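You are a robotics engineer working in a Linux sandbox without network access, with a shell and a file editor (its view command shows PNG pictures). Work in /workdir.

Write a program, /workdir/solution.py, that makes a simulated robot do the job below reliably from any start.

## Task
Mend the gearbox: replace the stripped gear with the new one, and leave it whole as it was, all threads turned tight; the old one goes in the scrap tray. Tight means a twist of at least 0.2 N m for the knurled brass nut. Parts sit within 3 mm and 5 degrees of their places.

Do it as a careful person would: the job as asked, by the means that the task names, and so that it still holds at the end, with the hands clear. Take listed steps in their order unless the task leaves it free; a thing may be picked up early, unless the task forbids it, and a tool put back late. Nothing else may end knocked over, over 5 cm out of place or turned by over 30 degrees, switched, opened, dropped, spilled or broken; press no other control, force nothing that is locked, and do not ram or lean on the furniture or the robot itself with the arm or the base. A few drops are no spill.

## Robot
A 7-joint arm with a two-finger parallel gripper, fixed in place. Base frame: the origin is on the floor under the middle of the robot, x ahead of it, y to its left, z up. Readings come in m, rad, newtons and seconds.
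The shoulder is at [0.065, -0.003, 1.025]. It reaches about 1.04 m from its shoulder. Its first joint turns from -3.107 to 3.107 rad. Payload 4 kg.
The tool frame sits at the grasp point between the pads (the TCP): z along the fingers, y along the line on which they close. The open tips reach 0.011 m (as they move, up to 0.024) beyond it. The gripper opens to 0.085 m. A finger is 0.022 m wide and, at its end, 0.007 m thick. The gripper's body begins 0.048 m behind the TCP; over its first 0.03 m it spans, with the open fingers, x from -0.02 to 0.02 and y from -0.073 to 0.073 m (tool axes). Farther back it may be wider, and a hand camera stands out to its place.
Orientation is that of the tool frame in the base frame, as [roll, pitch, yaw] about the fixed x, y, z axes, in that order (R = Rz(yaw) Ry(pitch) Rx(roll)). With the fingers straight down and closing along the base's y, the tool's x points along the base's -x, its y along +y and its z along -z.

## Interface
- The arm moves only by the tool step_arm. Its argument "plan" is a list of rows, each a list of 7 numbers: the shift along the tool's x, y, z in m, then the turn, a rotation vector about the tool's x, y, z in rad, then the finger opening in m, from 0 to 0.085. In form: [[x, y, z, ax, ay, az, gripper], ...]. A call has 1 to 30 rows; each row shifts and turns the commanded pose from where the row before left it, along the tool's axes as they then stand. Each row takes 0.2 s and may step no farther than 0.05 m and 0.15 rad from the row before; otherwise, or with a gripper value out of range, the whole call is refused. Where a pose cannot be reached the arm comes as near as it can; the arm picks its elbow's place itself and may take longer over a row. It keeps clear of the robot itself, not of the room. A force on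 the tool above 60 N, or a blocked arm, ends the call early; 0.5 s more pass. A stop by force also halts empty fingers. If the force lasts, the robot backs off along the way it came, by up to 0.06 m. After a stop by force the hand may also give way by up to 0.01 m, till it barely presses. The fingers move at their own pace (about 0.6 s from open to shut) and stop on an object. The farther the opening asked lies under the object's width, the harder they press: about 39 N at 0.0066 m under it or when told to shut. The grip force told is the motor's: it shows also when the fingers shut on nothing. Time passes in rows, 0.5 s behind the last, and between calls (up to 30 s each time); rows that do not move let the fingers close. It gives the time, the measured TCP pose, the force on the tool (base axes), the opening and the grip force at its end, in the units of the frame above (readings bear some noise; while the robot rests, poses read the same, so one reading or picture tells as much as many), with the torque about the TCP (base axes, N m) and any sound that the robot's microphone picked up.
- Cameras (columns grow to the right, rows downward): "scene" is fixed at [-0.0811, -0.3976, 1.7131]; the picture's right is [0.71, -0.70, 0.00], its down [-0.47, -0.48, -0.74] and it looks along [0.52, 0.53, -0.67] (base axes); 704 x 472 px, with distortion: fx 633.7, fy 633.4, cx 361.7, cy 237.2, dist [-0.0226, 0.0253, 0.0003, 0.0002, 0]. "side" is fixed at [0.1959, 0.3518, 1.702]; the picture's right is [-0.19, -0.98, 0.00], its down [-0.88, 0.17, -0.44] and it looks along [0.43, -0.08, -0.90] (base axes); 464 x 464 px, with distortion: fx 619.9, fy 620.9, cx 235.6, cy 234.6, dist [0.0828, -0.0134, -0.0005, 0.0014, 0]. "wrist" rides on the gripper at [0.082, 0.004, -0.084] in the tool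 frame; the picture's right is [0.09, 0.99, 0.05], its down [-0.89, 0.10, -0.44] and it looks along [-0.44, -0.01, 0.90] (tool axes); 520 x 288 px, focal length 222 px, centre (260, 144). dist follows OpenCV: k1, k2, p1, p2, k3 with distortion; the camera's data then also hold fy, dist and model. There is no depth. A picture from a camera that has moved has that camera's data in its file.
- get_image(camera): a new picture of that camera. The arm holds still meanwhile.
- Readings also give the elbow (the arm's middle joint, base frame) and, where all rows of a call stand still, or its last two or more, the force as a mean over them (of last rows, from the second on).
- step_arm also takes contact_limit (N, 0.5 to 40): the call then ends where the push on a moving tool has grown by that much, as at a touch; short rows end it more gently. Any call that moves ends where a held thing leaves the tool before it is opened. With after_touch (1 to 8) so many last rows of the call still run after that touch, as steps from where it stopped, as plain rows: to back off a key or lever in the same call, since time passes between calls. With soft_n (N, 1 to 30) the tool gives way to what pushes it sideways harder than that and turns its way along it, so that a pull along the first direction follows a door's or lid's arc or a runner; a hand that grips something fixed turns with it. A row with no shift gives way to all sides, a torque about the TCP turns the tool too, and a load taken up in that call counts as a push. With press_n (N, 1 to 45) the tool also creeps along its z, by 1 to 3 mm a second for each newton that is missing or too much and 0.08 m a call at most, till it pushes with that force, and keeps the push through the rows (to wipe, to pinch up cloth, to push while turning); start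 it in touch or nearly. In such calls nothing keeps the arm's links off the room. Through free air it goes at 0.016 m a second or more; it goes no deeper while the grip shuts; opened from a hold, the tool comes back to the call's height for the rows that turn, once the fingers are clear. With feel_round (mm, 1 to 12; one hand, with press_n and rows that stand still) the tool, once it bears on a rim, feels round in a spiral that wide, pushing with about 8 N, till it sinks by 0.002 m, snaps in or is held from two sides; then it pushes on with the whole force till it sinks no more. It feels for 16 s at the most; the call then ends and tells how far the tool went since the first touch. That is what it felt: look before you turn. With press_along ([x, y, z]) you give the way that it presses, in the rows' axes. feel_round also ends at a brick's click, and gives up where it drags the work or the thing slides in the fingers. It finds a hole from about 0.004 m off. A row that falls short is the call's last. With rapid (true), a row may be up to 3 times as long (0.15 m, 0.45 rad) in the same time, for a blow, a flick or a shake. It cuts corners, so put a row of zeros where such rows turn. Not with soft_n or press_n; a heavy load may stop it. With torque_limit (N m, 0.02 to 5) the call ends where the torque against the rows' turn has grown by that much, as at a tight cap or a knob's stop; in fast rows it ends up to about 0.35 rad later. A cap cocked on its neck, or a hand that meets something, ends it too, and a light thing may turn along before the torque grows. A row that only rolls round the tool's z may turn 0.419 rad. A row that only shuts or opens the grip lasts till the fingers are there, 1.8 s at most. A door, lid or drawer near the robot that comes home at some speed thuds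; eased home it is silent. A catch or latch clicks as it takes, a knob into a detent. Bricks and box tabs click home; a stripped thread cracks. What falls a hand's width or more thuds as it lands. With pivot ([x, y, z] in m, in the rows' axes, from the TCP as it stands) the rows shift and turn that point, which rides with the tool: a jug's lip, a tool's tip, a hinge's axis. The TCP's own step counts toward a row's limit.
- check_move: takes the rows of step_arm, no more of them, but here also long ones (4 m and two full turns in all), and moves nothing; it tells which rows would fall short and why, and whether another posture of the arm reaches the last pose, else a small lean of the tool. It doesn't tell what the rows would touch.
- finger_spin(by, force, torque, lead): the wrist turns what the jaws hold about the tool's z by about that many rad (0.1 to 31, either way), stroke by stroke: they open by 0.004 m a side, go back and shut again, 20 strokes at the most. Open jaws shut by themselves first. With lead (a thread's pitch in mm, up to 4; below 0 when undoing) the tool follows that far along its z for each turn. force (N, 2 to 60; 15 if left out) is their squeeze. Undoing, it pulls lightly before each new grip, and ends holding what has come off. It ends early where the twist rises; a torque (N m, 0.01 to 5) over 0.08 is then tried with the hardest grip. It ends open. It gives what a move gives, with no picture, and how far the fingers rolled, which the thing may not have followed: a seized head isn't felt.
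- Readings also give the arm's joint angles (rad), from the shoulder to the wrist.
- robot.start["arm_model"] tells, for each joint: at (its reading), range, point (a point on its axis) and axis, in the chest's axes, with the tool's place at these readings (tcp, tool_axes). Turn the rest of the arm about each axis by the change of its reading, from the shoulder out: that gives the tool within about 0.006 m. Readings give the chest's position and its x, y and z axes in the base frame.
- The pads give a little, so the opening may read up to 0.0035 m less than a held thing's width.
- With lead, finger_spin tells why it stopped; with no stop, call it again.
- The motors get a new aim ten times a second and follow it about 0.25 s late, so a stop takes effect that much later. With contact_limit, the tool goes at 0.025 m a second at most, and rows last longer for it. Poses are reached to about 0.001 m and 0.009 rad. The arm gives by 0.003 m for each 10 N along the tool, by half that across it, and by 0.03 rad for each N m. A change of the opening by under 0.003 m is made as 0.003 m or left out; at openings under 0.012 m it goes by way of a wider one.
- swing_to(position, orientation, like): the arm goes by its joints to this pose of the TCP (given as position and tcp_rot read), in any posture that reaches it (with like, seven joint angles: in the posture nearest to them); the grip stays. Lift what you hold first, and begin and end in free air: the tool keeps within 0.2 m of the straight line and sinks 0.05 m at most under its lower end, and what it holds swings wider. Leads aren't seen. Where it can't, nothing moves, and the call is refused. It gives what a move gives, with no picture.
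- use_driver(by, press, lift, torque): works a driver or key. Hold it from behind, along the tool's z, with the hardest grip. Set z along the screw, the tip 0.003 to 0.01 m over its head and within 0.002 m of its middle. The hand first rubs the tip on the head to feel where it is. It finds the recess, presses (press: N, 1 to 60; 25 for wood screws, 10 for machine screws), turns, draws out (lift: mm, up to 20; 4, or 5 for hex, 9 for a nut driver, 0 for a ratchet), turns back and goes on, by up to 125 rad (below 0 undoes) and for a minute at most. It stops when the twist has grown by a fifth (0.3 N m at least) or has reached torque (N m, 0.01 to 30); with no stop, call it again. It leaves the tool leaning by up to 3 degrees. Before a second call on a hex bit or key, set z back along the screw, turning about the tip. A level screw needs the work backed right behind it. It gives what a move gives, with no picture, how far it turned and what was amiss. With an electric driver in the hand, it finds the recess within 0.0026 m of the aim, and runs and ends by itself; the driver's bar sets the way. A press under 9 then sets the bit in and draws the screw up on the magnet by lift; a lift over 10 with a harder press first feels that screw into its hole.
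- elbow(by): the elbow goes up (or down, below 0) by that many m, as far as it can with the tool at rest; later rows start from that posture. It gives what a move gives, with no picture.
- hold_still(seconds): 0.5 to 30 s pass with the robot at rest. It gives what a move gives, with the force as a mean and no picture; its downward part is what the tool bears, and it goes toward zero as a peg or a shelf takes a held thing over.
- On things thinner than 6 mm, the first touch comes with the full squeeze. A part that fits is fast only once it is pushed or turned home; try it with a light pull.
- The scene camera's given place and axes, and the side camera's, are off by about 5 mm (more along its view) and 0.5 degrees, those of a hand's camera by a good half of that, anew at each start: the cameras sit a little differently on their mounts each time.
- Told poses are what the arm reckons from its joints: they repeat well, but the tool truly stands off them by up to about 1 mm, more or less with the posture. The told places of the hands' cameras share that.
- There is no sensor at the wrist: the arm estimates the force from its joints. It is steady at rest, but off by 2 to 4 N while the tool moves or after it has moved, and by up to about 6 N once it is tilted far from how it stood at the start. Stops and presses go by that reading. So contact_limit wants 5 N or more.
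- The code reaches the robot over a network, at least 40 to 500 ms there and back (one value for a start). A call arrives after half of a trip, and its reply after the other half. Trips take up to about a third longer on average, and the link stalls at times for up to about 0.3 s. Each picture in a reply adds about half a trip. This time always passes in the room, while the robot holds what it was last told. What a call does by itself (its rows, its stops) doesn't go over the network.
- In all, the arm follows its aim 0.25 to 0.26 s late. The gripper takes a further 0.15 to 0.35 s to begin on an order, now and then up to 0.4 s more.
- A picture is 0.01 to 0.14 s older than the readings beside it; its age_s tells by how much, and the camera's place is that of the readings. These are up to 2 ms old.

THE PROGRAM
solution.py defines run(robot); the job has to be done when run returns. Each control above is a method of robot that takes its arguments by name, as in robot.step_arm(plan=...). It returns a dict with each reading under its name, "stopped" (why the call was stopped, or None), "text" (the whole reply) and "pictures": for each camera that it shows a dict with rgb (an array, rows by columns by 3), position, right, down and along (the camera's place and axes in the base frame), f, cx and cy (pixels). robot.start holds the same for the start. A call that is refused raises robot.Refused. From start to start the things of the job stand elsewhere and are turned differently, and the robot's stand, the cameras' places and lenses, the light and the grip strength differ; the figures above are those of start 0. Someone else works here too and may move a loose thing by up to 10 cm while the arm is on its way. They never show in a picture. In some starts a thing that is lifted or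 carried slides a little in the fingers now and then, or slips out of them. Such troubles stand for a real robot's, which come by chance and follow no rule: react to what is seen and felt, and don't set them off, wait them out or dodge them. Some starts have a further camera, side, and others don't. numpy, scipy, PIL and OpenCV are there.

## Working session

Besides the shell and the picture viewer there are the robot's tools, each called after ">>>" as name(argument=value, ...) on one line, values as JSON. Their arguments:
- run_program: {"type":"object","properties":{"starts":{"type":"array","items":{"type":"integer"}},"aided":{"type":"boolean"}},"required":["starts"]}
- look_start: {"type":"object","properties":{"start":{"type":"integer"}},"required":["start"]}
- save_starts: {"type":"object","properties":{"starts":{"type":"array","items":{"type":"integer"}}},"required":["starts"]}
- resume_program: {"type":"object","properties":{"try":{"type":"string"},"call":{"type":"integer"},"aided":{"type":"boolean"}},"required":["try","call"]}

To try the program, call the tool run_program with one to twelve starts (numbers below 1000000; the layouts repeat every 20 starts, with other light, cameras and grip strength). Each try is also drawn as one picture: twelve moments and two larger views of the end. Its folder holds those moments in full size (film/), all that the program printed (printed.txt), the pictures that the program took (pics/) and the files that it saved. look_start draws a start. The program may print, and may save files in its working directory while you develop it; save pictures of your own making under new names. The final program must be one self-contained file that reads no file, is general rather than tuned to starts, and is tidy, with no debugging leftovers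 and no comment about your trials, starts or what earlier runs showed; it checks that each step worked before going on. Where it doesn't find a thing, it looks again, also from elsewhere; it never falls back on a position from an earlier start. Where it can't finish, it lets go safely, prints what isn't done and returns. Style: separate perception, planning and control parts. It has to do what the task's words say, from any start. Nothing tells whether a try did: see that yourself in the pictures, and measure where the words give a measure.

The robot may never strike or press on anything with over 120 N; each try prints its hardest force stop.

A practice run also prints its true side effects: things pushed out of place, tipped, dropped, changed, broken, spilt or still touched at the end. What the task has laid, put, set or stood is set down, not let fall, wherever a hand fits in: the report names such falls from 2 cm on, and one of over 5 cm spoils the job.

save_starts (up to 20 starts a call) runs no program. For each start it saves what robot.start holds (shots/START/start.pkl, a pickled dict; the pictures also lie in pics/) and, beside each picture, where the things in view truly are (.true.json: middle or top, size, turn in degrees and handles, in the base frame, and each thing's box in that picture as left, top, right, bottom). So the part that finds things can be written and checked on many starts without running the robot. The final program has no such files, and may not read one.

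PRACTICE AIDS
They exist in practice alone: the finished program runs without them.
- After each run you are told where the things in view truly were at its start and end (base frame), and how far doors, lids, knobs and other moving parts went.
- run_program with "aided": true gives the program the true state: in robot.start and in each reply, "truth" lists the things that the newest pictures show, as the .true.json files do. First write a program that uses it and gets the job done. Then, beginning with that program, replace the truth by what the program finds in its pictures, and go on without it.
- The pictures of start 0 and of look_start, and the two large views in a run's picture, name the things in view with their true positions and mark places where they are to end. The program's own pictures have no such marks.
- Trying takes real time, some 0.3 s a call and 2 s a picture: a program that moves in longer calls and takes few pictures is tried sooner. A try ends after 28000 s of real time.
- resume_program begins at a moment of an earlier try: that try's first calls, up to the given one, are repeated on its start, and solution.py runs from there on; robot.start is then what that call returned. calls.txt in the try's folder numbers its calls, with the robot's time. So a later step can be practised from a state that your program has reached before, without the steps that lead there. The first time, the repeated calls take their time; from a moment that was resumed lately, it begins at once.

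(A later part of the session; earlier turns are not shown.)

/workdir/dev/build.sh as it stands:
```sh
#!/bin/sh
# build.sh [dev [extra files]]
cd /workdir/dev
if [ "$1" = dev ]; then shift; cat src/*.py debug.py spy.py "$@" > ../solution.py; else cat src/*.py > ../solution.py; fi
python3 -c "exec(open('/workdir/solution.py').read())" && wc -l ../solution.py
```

>>> run_program(starts=[210,211,212,213,214,215,216,217,218,219], aided=false)

```text
start 210: the program ran to its end; ended at 794 s after 265 calls; force stops 0; side effects: none; picture: runs/029_start210/film.png
truly, at the start (base frame, m): output gear middle [0.526, 0.217, 0.772], turned -93.0 degrees; new gear middle [0.406, 0.239, 0.741], turned 83.0 degrees; bearing bridge middle [0.528, 0.265, 0.787], turned -93.0 degrees; knurled brass nut middle [0.528, 0.258, 0.8], turned 169.0 degrees; stripped gear middle [0.528, 0.258, 0.772], turned -93.0 degrees; scrap tray top [0.555, 0.07, 0.735], turned -107.0 degrees
truly, at the end (base frame, m): output gear middle [0.526, 0.217, 0.772], turned -93.0 degrees; new gear middle [0.528, 0.258, 0.772], turned 87.0 degrees; bearing bridge middle [0.529, 0.265, 0.787], turned -93.0 degrees; knurled brass nut middle [0.528, 0.258, 0.799], turned -162.0 degrees; stripped gear middle [0.556, 0.07, 0.745], turned -93.0 degrees; scrap tray top [0.555, 0.07, 0.735], turned -107.0 degrees; square pillar middle [0.563, -0.085, 0.798], turned -104.0 degrees; scrap tray middle [0.555, 0.07, 0.742], turned -107.0 degrees; red lamp middle [0.445, -0.107, 0.744], turned -105.0 degrees; pillar stand middle [0.563, -0.085, 0.741], turned -104.0 degrees; knurled nut middle [0.353, -0.11, 0.739], turned -131.0 degrees; leaflet middle [0.852, 0.133, 0.873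], turned -101.0 degrees
Trying again: the bearing bridge is not between the pads.
Done: the gearbox is mended and the stripped gear lies in the tray.

start 211: the program ran to its end; ended at 676 s after 262 calls; force stops 0; side effects: none; picture: runs/029_start211/film.png
truly, at the start (base frame, m): output gear middle [0.496, 0.149, 0.782], turned -84.0 degrees; new gear middle [0.395, 0.03, 0.751], turned 160.0 degrees; bearing bridge middle [0.491, 0.199, 0.798], turned -84.0 degrees; knurled brass nut middle [0.492, 0.191, 0.811], turned 71.0 degrees; stripped gear middle [0.492, 0.191, 0.782], turned -84.0 degrees; scrap tray top [0.564, 0.009, 0.744], turned -164.0 degrees; scrap tray middle [0.564, 0.009, 0.751], turned -164.0 degrees; leaflet middle [0.81, 0.143, 0.877], turned -72.0 degrees
truly, at the end (base frame, m): output gear middle [0.496, 0.149, 0.782], turned -84.0 degrees; new gear middle [0.492, 0.191, 0.782], turned 156.0 degrees; bearing bridge middle [0.491, 0.198, 0.798], turned -84.0 degrees; knurled brass nut middle [0.492, 0.191, 0.81], turned -144.0 degrees; stripped gear middle [0.565, 0.008, 0.754], turned -84.0 degrees; scrap tray top [0.564, 0.009, 0.744], turned -164.0 degrees; square pillar middle [0.542, -0.173, 0.807], turned -62.0 degrees; scrap tray middle [0.564, 0.009, 0.751], turned -164.0 degrees; pillar stand middle [0.542, -0.173, 0.75], turned -62.0 degrees; red lamp middle [0.49, -0.227, 0.753], turned -59.0 degrees; knurled nut middle [0.39, -0.204, 0.748], turned -138.0 degrees; leaflet middle [0.81, 0.143, 0.877], turned -72.0 degrees
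Done: the gearbox is mended and the stripped gear lies in the tray.

start 212: the program ran to its end; ended at 726 s after 267 calls; force stops 0; side effects: none; picture: runs/029_start212/film.png
truly, at the start (base frame, m): output gear middle [0.606, 0.21, 0.79], turned -84.0 degrees; new gear middle [0.519, 0.098, 0.759], turned 8.0 degrees; bearing bridge middle [0.601, 0.258, 0.805], turned -84.0 degrees; knurled brass nut middle [0.602, 0.251, 0.817], turned -84.0 degrees; stripped gear middle [0.602, 0.251, 0.79], turned -84.0 degrees; scrap tray top [0.738, 0.032, 0.753], turned -98.0 degrees
truly, at the end (base frame, m): output gear middle [0.606, 0.21, 0.79], turned -84.0 degrees; new gear middle [0.602, 0.251, 0.79], turned 35.0 degrees; bearing bridge middle [0.601, 0.259, 0.805], turned -85.0 degrees; knurled brass nut middle [0.602, 0.251, 0.817], turned -62.0 degrees; stripped gear middle [0.738, 0.033, 0.763], turned -54.0 degrees; scrap tray top [0.738, 0.032, 0.753], turned -98.0 degrees; square pillar middle [0.746, -0.143, 0.816], turned -135.0 degrees; scrap tray middle [0.738, 0.032, 0.76], turned -98.0 degrees; red lamp middle [0.576, -0.099, 0.761], turned -79.0 degrees; pillar stand middle [0.746, -0.143, 0.759], turned -135.0 degrees; knurled nut middle [0.479, -0.132, 0.757], turned -46.0 degrees; leaflet middle [0.939, 0.202, 0.889], turned -90.0 degrees; lap clock middle [0.815, -0.272, 0.773], turned -102.0 degrees; gate foot middle [0.699, -0.307, 0.768], turned -73.0 degrees; clock stand middle [0.815, -0.272, 0.756], turned -102.0 degrees
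Done: the gearbox is mended and the stripped gear lies in the tray.

start 213: the program ran to its end; ended at 924 s after 297 calls; force stops 0; side effects: none; picture: runs/029_start213/film.png
truly, at the start (base frame, m): output gear middle [0.573, 0.177, 0.788], turned -85.0 degrees; new gear middle [0.465, -0.067, 0.758], turned -119.0 degrees; bearing bridge middle [0.569, 0.225, 0.804], turned -85.0 degrees; knurled brass nut middle [0.57, 0.218, 0.815], turned -85.0 degrees; stripped gear middle [0.57, 0.218, 0.788], turned -85.0 degrees; scrap tray top [0.618, 0.024, 0.752], turned -18.0 degrees; knurled nut middle [0.514, -0.126, 0.755], turned -83.0 degrees; square pillar middle [0.663, -0.111, 0.815], turned -111.0 degrees; red lamp middle [0.583, -0.218, 0.759], turned -129.0 degrees; crossbar middle [0.523, -0.327, 0.757], turned -89.0 degrees; pillar stand middle [0.663, -0.111, 0.758], turned -111.0 degrees; scrap tray middle [0.618, 0.024, 0.758], turned -18.0 degrees; gate foot middle [0.67, -0.363, 0.767], turned -94.0 degrees; lap clock middle [0.791, -0.374, 0.772], turned -33.0 degrees; clock stand middle [0.791, -0.374, 0.755], turned -33.0 degrees
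truly, at the end (base frame, m): output gear middle [0.573, 0.177, 0.788], turned -85.0 degrees; new gear middle [0.57, 0.218, 0.788], turned -115.0 degrees; bearing bridge middle [0.569, 0.225, 0.804], turned -85.0 degrees; knurled brass nut middle [0.57, 0.218, 0.815], turned -52.0 degrees; stripped gear middle [0.618, 0.024, 0.761], turned -85.0 degrees; scrap tray top [0.619, 0.024, 0.752], turned -18.0 degrees; square pillar middle [0.663, -0.111, 0.815], turned -111.0 degrees; scrap tray middle [0.619, 0.024, 0.758], turned -18.0 degrees; knurled nut middle [0.514, -0.126, 0.755], turned -83.0 degrees; pillar stand middle [0.663, -0.111, 0.758], turned -111.0 degrees; red lamp middle [0.583, -0.218, 0.759], turned -129.0 degrees; leaflet middle [0.846, 0.127, 0.872], turned -91.0 degrees
Trying again: the bearing bridge seems to have been moved.
Trying again: the bearing bridge has to be gripped anew, squarely.
Done: the gearbox is mended and the stripped gear lies in the tray.

start 214: the program ran to its end; ended at 3461 s after 582 calls; force stops 0; side effects: none; picture: runs/029_start214/film.png
truly, at the start (base frame, m): output gear middle [0.597, 0.06, 0.776], turned -94.0 degrees; new gear middle [0.437, -0.044, 0.745], turned 50.0 degrees; bearing bridge middle [0.601, 0.109, 0.792], turned -94.0 degrees; knurled brass nut middle [0.6, 0.102, 0.805], turned -125.0 degrees; stripped gear middle [0.6, 0.102, 0.776], turned -94.0 degrees; scrap tray top [0.672, -0.075, 0.739], turned 75.0 degrees; red lamp middle [0.573, -0.245, 0.747], turned -99.0 degrees; square pillar middle [0.655, -0.252, 0.802], turned -54.0 degrees; scrap tray middle [0.672, -0.075, 0.745], turned 75.0 degrees; knurled nut middle [0.463, -0.326, 0.742],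 turned -78.0 degrees; pillar stand middle [0.655, -0.252, 0.745], turned -54.0 degrees; crossbar middle [0.436, -0.476, 0.744], turned -110.0 degrees
truly, at the end (base frame, m): output gear middle [0.597, 0.06, 0.776], turned -94.0 degrees; new gear middle [0.6, 0.102, 0.776], turned 41.0 degrees; bearing bridge middle [0.601, 0.109, 0.792], turned -94.0 degrees; knurled brass nut middle [0.6, 0.102, 0.805], turned -54.0 degrees; stripped gear middle [0.67, -0.075, 0.749], turned -94.0 degrees; scrap tray top [0.672, -0.075, 0.739], turned 75.0 degrees; scrap tray middle [0.672, -0.075, 0.745], turned 75.0 degrees; leaflet middle [0.941, -0.004, 0.867], turned -91.0 degrees
Trying again: the brass nut has slid in the fingers.
Trying again: the brass nut has slid in the fingers.
Trying again: the brass nut has slid in the fingers.
Stopped, as the brass nut didn't get there in 12 attempts. Not done: screw the nut tight; see that the stripped gear is still in the tray.

start 215: the program ran to its end; ended at 732 s after 261 calls; force stops 0; side effects: none; picture: runs/029_start215/film.png
truly, at the start (base frame, m): output gear middle [0.656, 0.095, 0.776], turned -92.0 degrees; new gear middle [0.529, 0.043, 0.746], turned 38.0 degrees; bearing bridge middle [0.658, 0.143, 0.791], turned -92.0 degrees; knurled brass nut middle [0.658, 0.135, 0.804], turned 9.0 degrees; stripped gear middle [0.658, 0.135, 0.776], turned -92.0 degrees; scrap tray top [0.594, -0.078, 0.74], turned -30.0 degrees; scrap tray middle [0.594, -0.078, 0.746], turned -30.0 degrees; knurled nut middle [0.493, -0.237, 0.744], turned -77.0 degrees
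truly, at the end (base frame, m): output gear middle [0.656, 0.095, 0.776], turned -92.0 degrees; new gear middle [0.657, 0.135, 0.776], turned 43.0 degrees; bearing bridge middle [0.658, 0.143, 0.791], turned -92.0 degrees; knurled brass nut middle [0.658, 0.135, 0.803], turned 159.0 degrees; stripped gear middle [0.592, -0.077, 0.75], turned -92.0 degrees; scrap tray top [0.594, -0.078, 0.74], turned -30.0 degrees; scrap tray middle [0.594, -0.078, 0.746], turned -30.0 degrees; knurled nut middle [0.493, -0.237, 0.744], turned -77.0 degrees; red lamp middle [0.601, -0.282, 0.747], turned -46.0 degrees; square pillar middle [0.744, -0.223, 0.803], turned -118.0 degrees; pillar stand middle [0.744, -0.223, 0.746], turned -118.0 degrees
Done: the gearbox is mended and the stripped gear lies in the tray.

start 216: the program ran to its end; ended at 809 s after 301 calls; force stops 0; side effects: none; picture: runs/029_start216/film.png
truly, at the start (base frame, m): output gear middle [0.552, 0.331, 0.792], turned -84.0 degrees; new gear middle [0.468, 0.231, 0.76], turned -71.0 degrees; bearing bridge middle [0.546, 0.382, 0.808], turned -84.0 degrees; knurled brass nut middle [0.547, 0.374, 0.82], turned -84.0 degrees; stripped gear middle [0.547, 0.374, 0.792], turned -84.0 degrees; scrap tray top [0.668, 0.257, 0.753], turned -63.0 degrees; knurled nut middle [0.467, -0.035, 0.757], turned -135.0 degrees; red lamp middle [0.598, 0.017, 0.761], turned -100.0 degrees; square pillar middle [0.689, 0.002, 0.816], turned -124.0 degrees; scrap tray middle [0.668, 0.257, 0.76], turned -63.0 degrees; pillar stand middle [0.689, 0.002, 0.759], turned -124.0 degrees
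truly, at the end (base frame, m): output gear middle [0.552, 0.331, 0.792], turned -84.0 degrees; new gear middle [0.547, 0.374, 0.792], turned -68.0 degrees; bearing bridge middle [0.547, 0.382, 0.808], turned -84.0 degrees; knurled brass nut middle [0.547, 0.374, 0.82], turned 25.0 degrees; stripped gear middle [0.668, 0.257, 0.763], turned -76.0 degrees; scrap tray top [0.668, 0.257, 0.753], turned -63.0 degrees; scrap tray middle [0.668, 0.257, 0.76], turned -63.0 degrees; square pillar middle [0.689, 0.002, 0.816], turned -124.0 degrees; red lamp middle [0.598, 0.017, 0.761], turned -100.0 degrees; pillar stand middle [0.689, 0.002, 0.759], turned -124.0 degrees; leaflet middle [0.858, 0.457, 0.888], turned -81.0 degrees; knurled nut middle [0.467, -0.035, 0.757], turned -135.0 degrees
Trying again: the brass nut is not between the pads.
Trying again: the bearing bridge is not between the pads.
Trying again: the brass nut has to be gripped anew, squarely.
Done: the gearbox is mended and the stripped gear lies in the tray.

start 217: the program ran to its end; ended at 741 s after 294 calls; force stops 0; side effects: none; picture: runs/029_start217/film.png
truly, at the start (base frame, m): output gear middle [0.526, 0.226, 0.779], turned -87.0 degrees; new gear middle [0.488, 0.085, 0.746], turned -47.0 degrees; bearing bridge middle [0.523, 0.277, 0.795], turned -87.0 degrees; knurled brass nut middle [0.524, 0.269, 0.807], turned 47.0 degrees; stripped gear middle [0.524, 0.269, 0.779], turned -87.0 degrees; scrap tray top [0.425, 0.233, 0.74], turned 26.0 degrees; scrap tray middle [0.425, 0.233, 0.747], turned 26.0 degrees; leaflet middle [0.699, 0.163, 0.862], turned -93.0 degrees; red lamp middle [0.504, -0.052, 0.749], turned -58.0 degrees; knurled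 nut middle [0.481, -0.107, 0.744], turned -36.0 degrees; square pillar middle [0.566, -0.127, 0.803], turned -108.0 degrees; pillar stand middle [0.566, -0.127, 0.746], turned -108.0 degrees
truly, at the end (base frame, m): output gear middle [0.526, 0.226, 0.779], turned -87.0 degrees; new gear middle [0.524, 0.269, 0.779], turned -42.0 degrees; bearing bridge middle [0.524, 0.276, 0.795], turned -87.0 degrees; knurled brass nut middle [0.524, 0.269, 0.807], turned 145.0 degrees; stripped gear middle [0.426, 0.235, 0.75], turned -87.0 degrees; scrap tray top [0.425, 0.233, 0.74], turned 26.0 degrees; scrap tray middle [0.425, 0.233, 0.747], turned 26.0 degrees; leaflet middle [0.699, 0.163, 0.862], turned -93.0 degrees; red lamp middle [0.504, -0.052, 0.749], turned -58.0 degrees
Trying again: the brass nut seems to have been moved.
Done: the gearbox is mended and the stripped gear lies in the tray.

start 218: the program ran to its end; ended at 851 s after 260 calls; force stops 0; side effects: none; picture: runs/029_start218/film.png
truly, at the start (base frame, m): output gear middle [0.507, 0.295, 0.773], turned -87.0 degrees; new gear middle [0.396, 0.361, 0.742], turned 75.0 degrees; bearing bridge middle [0.504, 0.344, 0.788], turned -87.0 degrees; knurled brass nut middle [0.505, 0.337, 0.8], turned 69.0 degrees; stripped gear middle [0.505, 0.337, 0.773], turned -87.0 degrees; scrap tray top [0.472, 0.049, 0.736], turned 163.0 degrees
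truly, at the end (base frame, m): output gear middle [0.507, 0.295, 0.773], turned -87.0 degrees; new gear middle [0.505, 0.336, 0.773], turned 76.0 degrees; bearing bridge middle [0.504, 0.343, 0.788], turned -87.0 degrees; knurled brass nut middle [0.505, 0.337, 0.8], turned -159.0 degrees; stripped gear middle [0.473, 0.049, 0.746], turned -87.0 degrees; scrap tray top [0.472, 0.049, 0.736], turned 163.0 degrees; knurled nut middle [0.401, -0.043, 0.739], turned -132.0 degrees; scrap tray middle [0.472, 0.049, 0.742], turned 163.0 degrees; red lamp middle [0.501, -0.072, 0.743], turned -80.0 degrees; square pillar middle [0.601, -0.066, 0.799], turned -91.0 degrees; pillar stand middle [0.601, -0.066, 0.742], turned -91.0 degrees; crossbar middle [0.435, -0.221, 0.741], turned -86.0 degrees
Done: the gearbox is mended and the stripped gear lies in the tray.

start 219: the program ran to its end; ended at 934 s after 296 calls; force stops 0; side effects: none; picture: runs/029_start219/film.png
truly, at the start (base frame, m): output gear middle [0.618, 0.107, 0.779], turned -90.0 degrees; new gear middle [0.53, 0.218, 0.747], turned -133.0 degrees; bearing bridge middle [0.618, 0.157, 0.795], turned -90.0 degrees; knurled brass nut middle [0.618, 0.149, 0.806], turned -90.0 degrees; stripped gear middle [0.618, 0.149, 0.779], turned -90.0 degrees; scrap tray top [0.729, 0.048, 0.741], turned 122.0 degrees
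truly, at the end (base frame, m): output gear middle [0.618, 0.107, 0.779], turned -90.0 degrees; new gear middle [0.618, 0.149, 0.779], turned -134.0 degrees; bearing bridge middle [0.618, 0.157, 0.795], turned -90.0 degrees; knurled brass nut middle [0.618, 0.149, 0.807], turned -132.0 degrees; stripped gear middle [0.729, 0.051, 0.751], turned -90.0 degrees; scrap tray top [0.729, 0.048, 0.741], turned 122.0 degrees; scrap tray middle [0.729, 0.048, 0.747], turned 122.0 degrees; square pillar middle [0.703, -0.202, 0.804], turned -41.0 degrees; leaflet middle [0.93, 0.173, 0.868], turned -90.0 degrees; knurled nut middle [0.538, -0.167, 0.744], turned -39.0 degrees; pillar stand middle [0.703, -0.202, 0.747], turned -41.0 degrees
Trying again: the brass nut has slid in the fingers.
Done: the gearbox is mended and the stripped gear lies in the tray.
```

```bash
cd /workdir && sed -n '1,135p' runs/028_start205/calls.txt | awk '{printf "%s:%s:%s  ",$1,$2,substr($4,1,6)} END{print ""}'; echo; grep -n 'finger_spin' runs/029_start214/calls.txt | awk '{printf "%s:%s  ",$1,$2} END{print ""}'; sed -n '225,330p' runs/029_start214/calls.txt | awk '{printf "%s:%s:%s  ",$1,$2,substr($4,1,6)} END{print ""}'; echo; sed -n '60,100p' runs/028_start201/calls.txt | awk '{printf "%s:%s:%s  ",$1,$2,substr($4,1,6)} END{print ""}'; ls runs/029_start214/pics | grep png | tr '\n' ' '
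```

```text
1:8.0:swing_  2:8.2:get_im  3:9.6:swing_  4:9.8:get_im  5:11.9:swing_  6:12.0:get_im  7:16.8:step_a  8:17.9:swing_  9:19.4:step_a  10:20.5:swing_  11:22.2:step_a  12:23.1:swing_  13:23.3:get_im  14:25.4:step_a  15:26.6:swing_  16:26.8:get_im  17:28.9:step_a  18:30.2:swing_  19:32.3:step_a  20:33.6:swing_  21:35.7:step_a  22:37.0:swing_  23:37.1:get_im  24:39.3:step_a  25:40.6:swing_  26:42.7:step_a  27:44.0:swing_  28:44.2:get_im  29:46.4:step_a  30:48.6:step_a  31:49.4:step_a  32:52.1:step_a  33:53.6:step_a  34:54.5:swing_  35:54.7:get_im  36:56.4:step_a  37:57.3:swing_  38:57.5:get_im  39:59.9:step_a  40:61.6:swing_  41:61.8:get_im  42:63.9:step_a  43:64.9:swing_  44:65.1:get_im  45:66.8:step_a  46:67.7:swing_  47:67.9:get_im  48:69.8:step_a  49:71.0:swing_  50:72.8:step_a  51:74.0:swing_  52:74.1:get_im  53:75.5:step_a  54:76.3:swing_  55:76.5:get_im  56:78.0:step_a  57:78.9:swing_  58:79.1:get_im  59:80.8:step_a  60:81.7:swing_  61:81.8:get_im  62:87.9:step_a  63:89.8:step_a  64:91.0:swing_  65:93.6:step_a  66:94.8:swing_  67:97.3:step_a  68:110.5:finger  69:111.9:step_a  70:113.8:step_a  71:114.8:elbow  72:115.6:step_a  73:117.7:step_a  74:119.4:step_a  75:120.3:swing_  76:120.5:get_im  77:121.8:step_a  78:122.8:swing_  79:122.9:get_im  80:125.0:step_a  81:126.4:step_a  82:127.6:swing_  83:130.1:step_a  84:143.9:finger  85:145.4:step_a  86:147.4:step_a  87:148.4:elbow  88:149.3:step_a  89:150.8:step_a  90:152.5:step_a  91:153.7:swing_  92:153.8:get_im  93:155.2:step_a  94:156.1:swing_  95:156.3:get_im  96:158.1:step_a  97:159.6:step_a  98:160.8:swing_  99:163.2:step_a  100:179.1:finger  101:180.6:step_a  102:182.0:step_a  103:183.0:elbow  104:183.9:step_a  105:185.3:step_a  106:187.0:step_a  107:188.1:swing_  108:188.2:get_im  109:190.3:step_a  110:192.0:swing_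  111:192.2:get_im  112:194.0:step_a  113:195.7:step_a  114:196.9:swing_  115:198.6:step_a  116:199.7:swing_  117:202.3:step_a  118:203.2:step_a  119:204.9:step_a  120:206.5:step_a  121:207.7:swing_  122:209.3:step_a  123:210.5:swing_  124:210.7:get_im  125:212.9:step_a  126:213.9:swing_  127:214.1:get_im  128:216.0:step_a  129:218.4:step_a  130:219.7:swing_  131:221.3:step_a  132:222.6:swing_  133:225.2:step_a  134:226.1:step_a  135:227.3:step_a  

68:68:175.1  69:69:251.1  70:70:305.9  229:229:596.7  230:230:656.2  247:247:743.0  248:248:816.8  249:249:836.0  289:289:956.8  290:290:1013.0  307:307:1118.3  308:308:1191.3  321:321:1275.8  322:322:1319.8  339:339:1408.8  340:340:1479.3  353:353:1563.5  354:354:1626.5  355:355:1643.6  372:372:1730.6  373:373:1803.7  374:374:1840.6  389:389:1934.0  390:390:2011.2  391:391:2028.0  408:408:2114.9  409:409:2188.4  410:410:2243.0  450:450:2363.3  451:451:2421.4  468:468:2508.6  469:469:2582.9  470:470:2602.4  510:510:2724.1  511:511:2782.3  528:528:2870.8  529:529:2945.3  530:530:2965.2  543:543:3050.0  544:544:3106.6  561:561:3194.4  562:562:3268.9  563:563:3288.6  576:576:3373.0  577:577:3436.0  578:578:3453.0  
225:527.2:step_a  226:530.0:step_a  227:532.4:step_a  228:534.0:step_a  229:596.7:finger  230:656.2:finger  231:658.8:step_a  232:659.8:step_a  233:660.9:elbow  234:662.6:step_a  235:664.7:step_a  236:666.1:swing_  237:668.2:step_a  238:669.7:swing_  239:670.0:get_im  240:671.5:step_a  241:672.6:swing_  242:672.9:get_im  243:675.1:step_a  244:676.5:step_a  245:677.5:swing_  246:680.1:step_a  247:743.0:finger  248:816.8:finger  249:836.0:finger  250:837.6:step_a  251:841.8:step_a  252:843.3:elbow  253:844.3:step_a  254:845.8:step_a  255:846.9:step_a  256:848.2:swing_  257:848.5:get_im  258:850.0:step_a  259:852.2:step_a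  260:853.3:swing_  261:854.9:step_a  262:857.9:step_a  263:859.2:step_a  264:860.8:step_a  265:862.5:step_a  266:863.9:step_a  267:864.9:swing_  268:865.2:get_im  269:866.9:step_a  270:868.0:swing_  271:868.3:get_im  272:870.4:step_a  273:871.8:step_a  274:872.8:swing_  275:873.8:step_a  276:874.1:get_im  277:876.8:step_a  278:878.9:step_a  279:879.2:get_im  280:880.8:step_a  281:882.3:step_a  282:884.3:step_a  283:885.4:swing_  284:885.7:get_im  285:888.2:step_a  286:890.9:step_a  287:893.3:step_a  288:894.9:step_a  289:956.8:finger  290:1013.0:finger  291:1015.6:step_a  292:1016.6:step_a  293:1017.7:elbow  294:1019.7:step_a  295:1021.7:step_a  296:1023.1:swing_  297:1025.1:step_a  298:1026.6:swing_  299:1026.9:get_im  300:1028.5:step_a  301:1029.5:swing_  302:1029.9:get_im  303:1032.3:step_a  304:1034.4:step_a  305:1035.5:swing_  306:1038.1:step_a  307:1118.3:finger  308:1191.3:finger  309:1192.9:step_a  310:1196.8:step_a  311:1198.2:elbow  312:1199.2:step_a  313:1200.6:step_a  314:1201.6:step_a  315:1202.9:swing_  316:1203.2:get_im  317:1205.7:step_a  318:1208.5:step_a  319:1210.8:step_a  320:1212.4:step_a  321:1275.8:finger  322:1319.8:finger  323:1322.4:step_a  324:1323.5:step_a  325:1324.5:elbow  326:1326.4:step_a  327:1328.4:step_a  328:1329.8:swing_  329:1331.8:step_a  330:1333.3:swing_  

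60:92.0:swing_  61:92.2:get_im  62:99.4:step_a  63:101.3:step_a  64:102.6:swing_  65:104.8:step_a  66:106.1:swing_  67:108.3:step_a  68:110.9:step_a  69:188.4:finger  70:260.7:finger  71:332.5:finger  72:407.0:finger  73:471.1:finger  74:528.4:finger  75:530.0:step_a  76:531.0:step_a  77:532.1:elbow  78:533.1:step_a  79:534.7:step_a  80:536.5:step_a  81:538.2:swing_  82:538.5:get_im  83:540.8:step_a  84:542.6:swing_  85:542.9:get_im  86:545.1:step_a  87:546.7:step_a  88:548.1:swing_  89:550.6:step_a  90:582.4:finger  91:584.0:step_a  92:588.0:step_a  93:589.0:elbow  94:590.0:step_a  95:591.4:step_a  96:593.3:step_a  97:594.4:swing_  98:596.1:step_a  99:599.2:step_a  100:600.4:step_a  
000_scene.png 000_side.png 000_wrist.png 003_wrist.png 005_wrist.png 007_wrist.png 016_wrist.png 020_wrist.png 029_wrist.png 035_wrist.png 044_wrist.png 048_wrist.png 051_wrist.png 055_wrist.png 058_wrist.png 065_wrist.png 069_wrist.png 072_wrist.png 076_wrist.png 107_wrist.png 111_wrist.png 120_wrist.png 134_wrist.png 137_wrist.png 140_wrist.png 143_wrist.png 151_wrist.png 157_wrist.png 165_wrist.png 168_wrist.png 171_wrist.png 174_wrist.png 178_wrist.png 181_wrist.png 185_wrist.png 188_wrist.png 193_wrist.png 201_wrist.png 204_wrist.png 207_wrist.png 210_wrist.png 215_wrist.png 219_wrist.png 224_wrist.png 231_wrist.png 234_wrist.png 238_wrist.png 241_wrist.png 245_wrist.png 248_wrist.png 253_wrist.png 271_wrist.png 274_wrist.png 291_wrist.png 303_wrist.png 306_wrist.png 311_wrist.png 314_wrist.png 319_wrist.png 336_wrist.png 339_wrist.png 355_wrist.png 371_wrist.png 374_wrist.png 390_wrist.png 408_wrist.png 411_wrist.png 427_wrist.png 447_wrist.png 450_wrist.png 466_wrist.png 477_wrist.png 480_wrist.png 485_wrist.png 488_wrist.png 493_wrist.png 509_wrist.png 512_wrist.png 528_wrist.png 539_wrist.png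 542_wrist.png 548_wrist.png 551_wrist.png 556_wrist.png 572_wrist.png 575_wrist.png 591_wrist.png 607_wrist.png 610_wrist.png 626_wrist.png 
```

View /workdir/runs/028_start205/film.png

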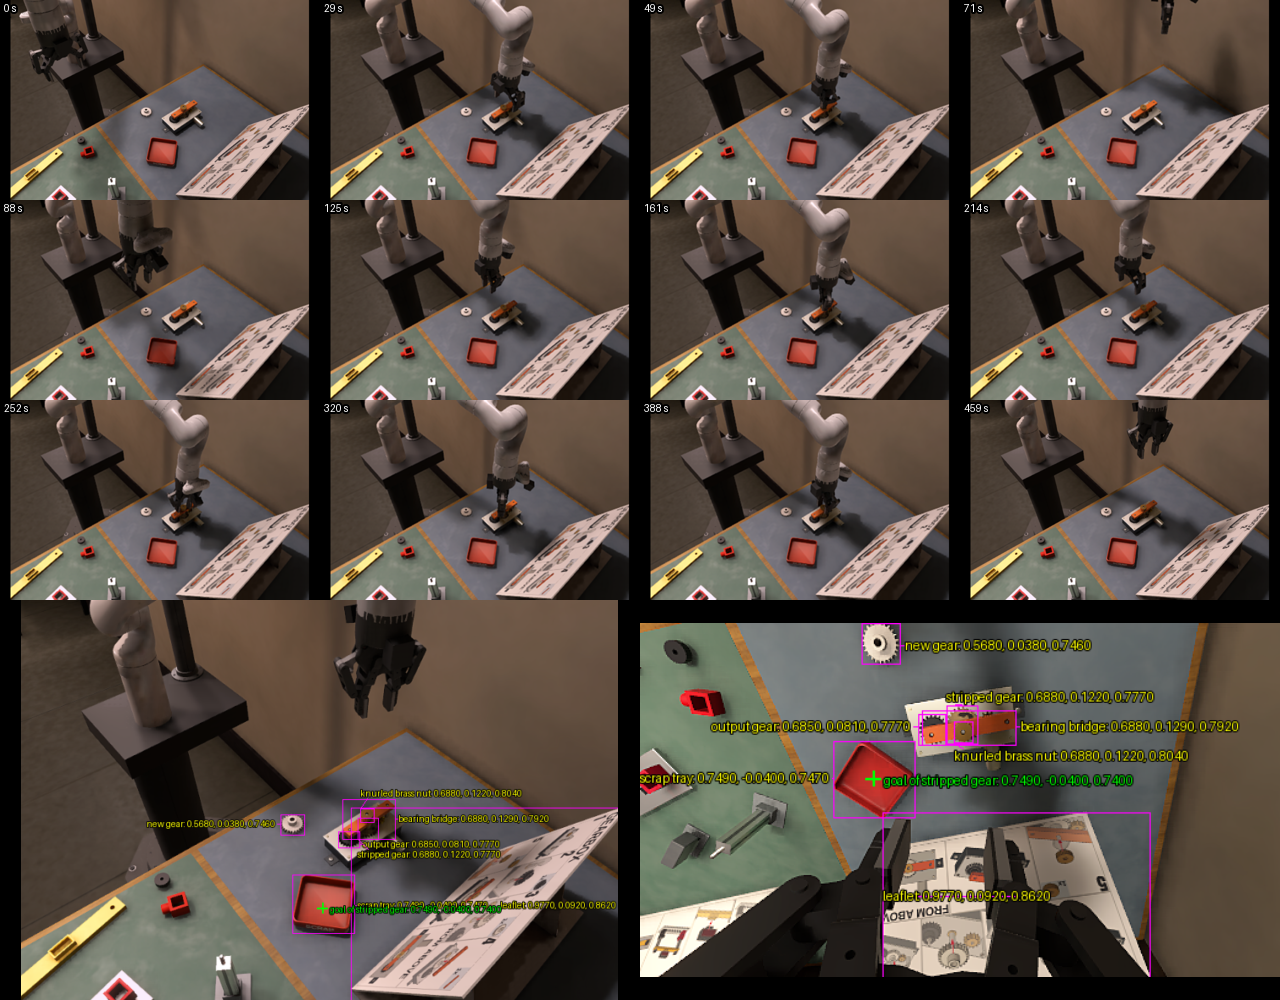

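```bash
cd /workdir && dev/build.sh dev
```

```text
1910 ../solution.py
```

>>> run_program(starts=[205,214,201], aided=true)

```text
start 205: the program ran to its end; ended at 457 s after 264 calls; force stops 0; side effects: none; picture: runs/030_start205/film.png
truly, at the start (base frame, m): output gear middle [0.685, 0.081, 0.777], turned -93.0 degrees; new gear middle [0.568, 0.038, 0.746], turned 123.0 degrees; bearing bridge middle [0.688, 0.129, 0.792], turned -93.0 degrees; knurled brass nut middle [0.688, 0.122, 0.804], turned -93.0 degrees; stripped gear middle [0.688, 0.122, 0.777], turned -93.0 degrees; scrap tray top [0.749, -0.04, 0.74], turned 39.0 degrees; knurled nut middle [0.517, -0.229, 0.743], turned -108.0 degrees; red lamp middle [0.58, -0.24, 0.747], turned -110.0 degrees; square pillar middle [0.768, -0.249, 0.803], turned -37.0 degrees; crossbar middle [0.529, -0.422, 0.746], turned -79.0 degrees; pillar stand middle [0.768, -0.249, 0.746], turned -37.0 degrees; scrap tray middle [0.749, -0.04, 0.747], turned 39.0 degrees
truly, at the end (base frame, m): output gear middle [0.685, 0.081, 0.777], turned -93.0 degrees; new gear middle [0.568, 0.038, 0.746], turned 123.0 degrees; bearing bridge middle [0.688, 0.129, 0.792], turned -92.0 degrees; knurled brass nut middle [0.688, 0.122, 0.804], turned -52.0 degrees; stripped gear middle [0.688, 0.122, 0.777], turned -93.0 degrees; scrap tray top [0.749, -0.04, 0.74], turned 39.0 degrees; scrap tray middle [0.749, -0.04, 0.747], turned 39.0 degrees; leaflet middle [0.977, 0.092, 0.862], turned -89.0 degrees
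Trying again: the nut did not come off in the fingers.
Trying again: the nut did not come off in the fingers.
Trying again: the nut did not come off in the fingers.
Trying again: the fingers can't get down round the brass nut.
Trying again: the fingers can't get down round the brass nut.
Trying again: the fingers can't get down round the brass nut.
Trying again: the nut did not come off in the fingers.
Trying again: the fingers can't get down round the brass nut.
Trying again: the nut did not come off in the fingers.
Trying again: the nut did not come off in the fingers.
Trying again: the nut did not come off in the fingers.
Trying again: the fingers can't get down round the brass nut.
Stopped, as the brass nut didn't get there in 12 attempts. Not done: take off the nut and the bridge; put the stripped gear in the tray; fit the new gear; put the bridge back; screw the nut tight; see that the stripped gear is still in the tray.
real 232 cpu 14

start 214: the program ran to its end; ended at 3406 s after 581 calls; force stops 0; side effects: none; picture: runs/030_start214/film.png
truly, at the start (base frame, m): output gear middle [0.597, 0.06, 0.776], turned -94.0 degrees; new gear middle [0.437, -0.044, 0.745], turned 50.0 degrees; bearing bridge middle [0.601, 0.109, 0.792], turned -94.0 degrees; knurled brass nut middle [0.6, 0.102, 0.805], turned -125.0 degrees; stripped gear middle [0.6, 0.102, 0.776], turned -94.0 degrees; scrap tray top [0.672, -0.075, 0.739], turned 75.0 degrees; red lamp middle [0.573, -0.245, 0.747], turned -99.0 degrees; square pillar middle [0.655, -0.252, 0.802], turned -54.0 degrees; scrap tray middle [0.672, -0.075, 0.745], turned 75.0 degrees; knurled nut middle [0.463, -0.326, 0.742], turned -78.0 degrees; pillar stand middle [0.655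, -0.252, 0.745], turned -54.0 degrees; crossbar middle [0.436, -0.476, 0.744], turned -110.0 degrees
truly, at the end (base frame, m): output gear middle [0.597, 0.06, 0.776], turned -94.0 degrees; new gear middle [0.6, 0.102, 0.776], turned 41.0 degrees; bearing bridge middle [0.601, 0.109, 0.792], turned -94.0 degrees; knurled brass nut middle [0.509, -0.052, 0.742], turned 161.0 degrees; stripped gear middle [0.673, -0.076, 0.749], turned -94.0 degrees; scrap tray top [0.672, -0.075, 0.739], turned 75.0 degrees; scrap tray middle [0.672, -0.075, 0.745], turned 75.0 degrees; square pillar middle [0.655, -0.252, 0.802], turned -54.0 degrees; red lamp middle [0.573, -0.245, 0.747], turned -99.0 degrees; pillar stand middle [0.655, -0.252, 0.745], turned -54.0 degrees; knurled nut middle [0.463, -0.326, 0.742], turned -78.0 degrees
Trying again: the brass nut has slid in the fingers.
Trying again: the brass nut has slid in the fingers.
Trying again: the brass nut has slid in the fingers.
Stopped, as the brass nut didn't get there in 12 attempts. Not done: screw the nut tight; see that the stripped gear is still in the tray.
real 2002 cpu 30

start 201: the program ran to its end; ended at 839 s after 280 calls; force stops 0; side effects: none; picture: runs/030_start201/film.png
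truly, at the start (base frame, m): output gear middle [0.633, 0.218, 0.777], turned -93.0 degrees; new gear middle [0.629, 0.127, 0.744], turned -61.0 degrees; bearing bridge middle [0.636, 0.27, 0.793], turned -93.0 degrees; knurled brass nut middle [0.635, 0.262, 0.806], turned -93.0 degrees; stripped gear middle [0.635, 0.262, 0.777], turned -93.0 degrees; scrap tray top [0.616, -0.01, 0.738], turned -98.0 degrees
truly, at the end (base frame, m): output gear middle [0.633, 0.218, 0.777], turned -93.0 degrees; new gear middle [0.636, 0.262, 0.777], turned -63.0 degrees; bearing bridge middle [0.635, 0.271, 0.793], turned -93.0 degrees; knurled brass nut middle [0.635, 0.262, 0.806], turned -90.0 degrees; stripped gear middle [0.616, -0.01, 0.748], turned -93.0 degrees; scrap tray top [0.616, -0.01, 0.738], turned -98.0 degrees; square pillar middle [0.707, -0.097, 0.801], turned -116.0 degrees; scrap tray middle [0.616, -0.01, 0.745], turned -98.0 degrees; knurled nut middle [0.5, -0.105, 0.741], turned -63.0 degrees; red lamp middle [0.589, -0.148, 0.746], turned -103.0 degrees; pillar stand middle [0.707, -0.097, 0.744], turned -116.0 degrees; gate foot middle [0.618, -0.303, 0.753], turned -116.0 degrees
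Done: the gearbox is mended and the stripped gear lies in the tray.
real 492 cpu 19
```

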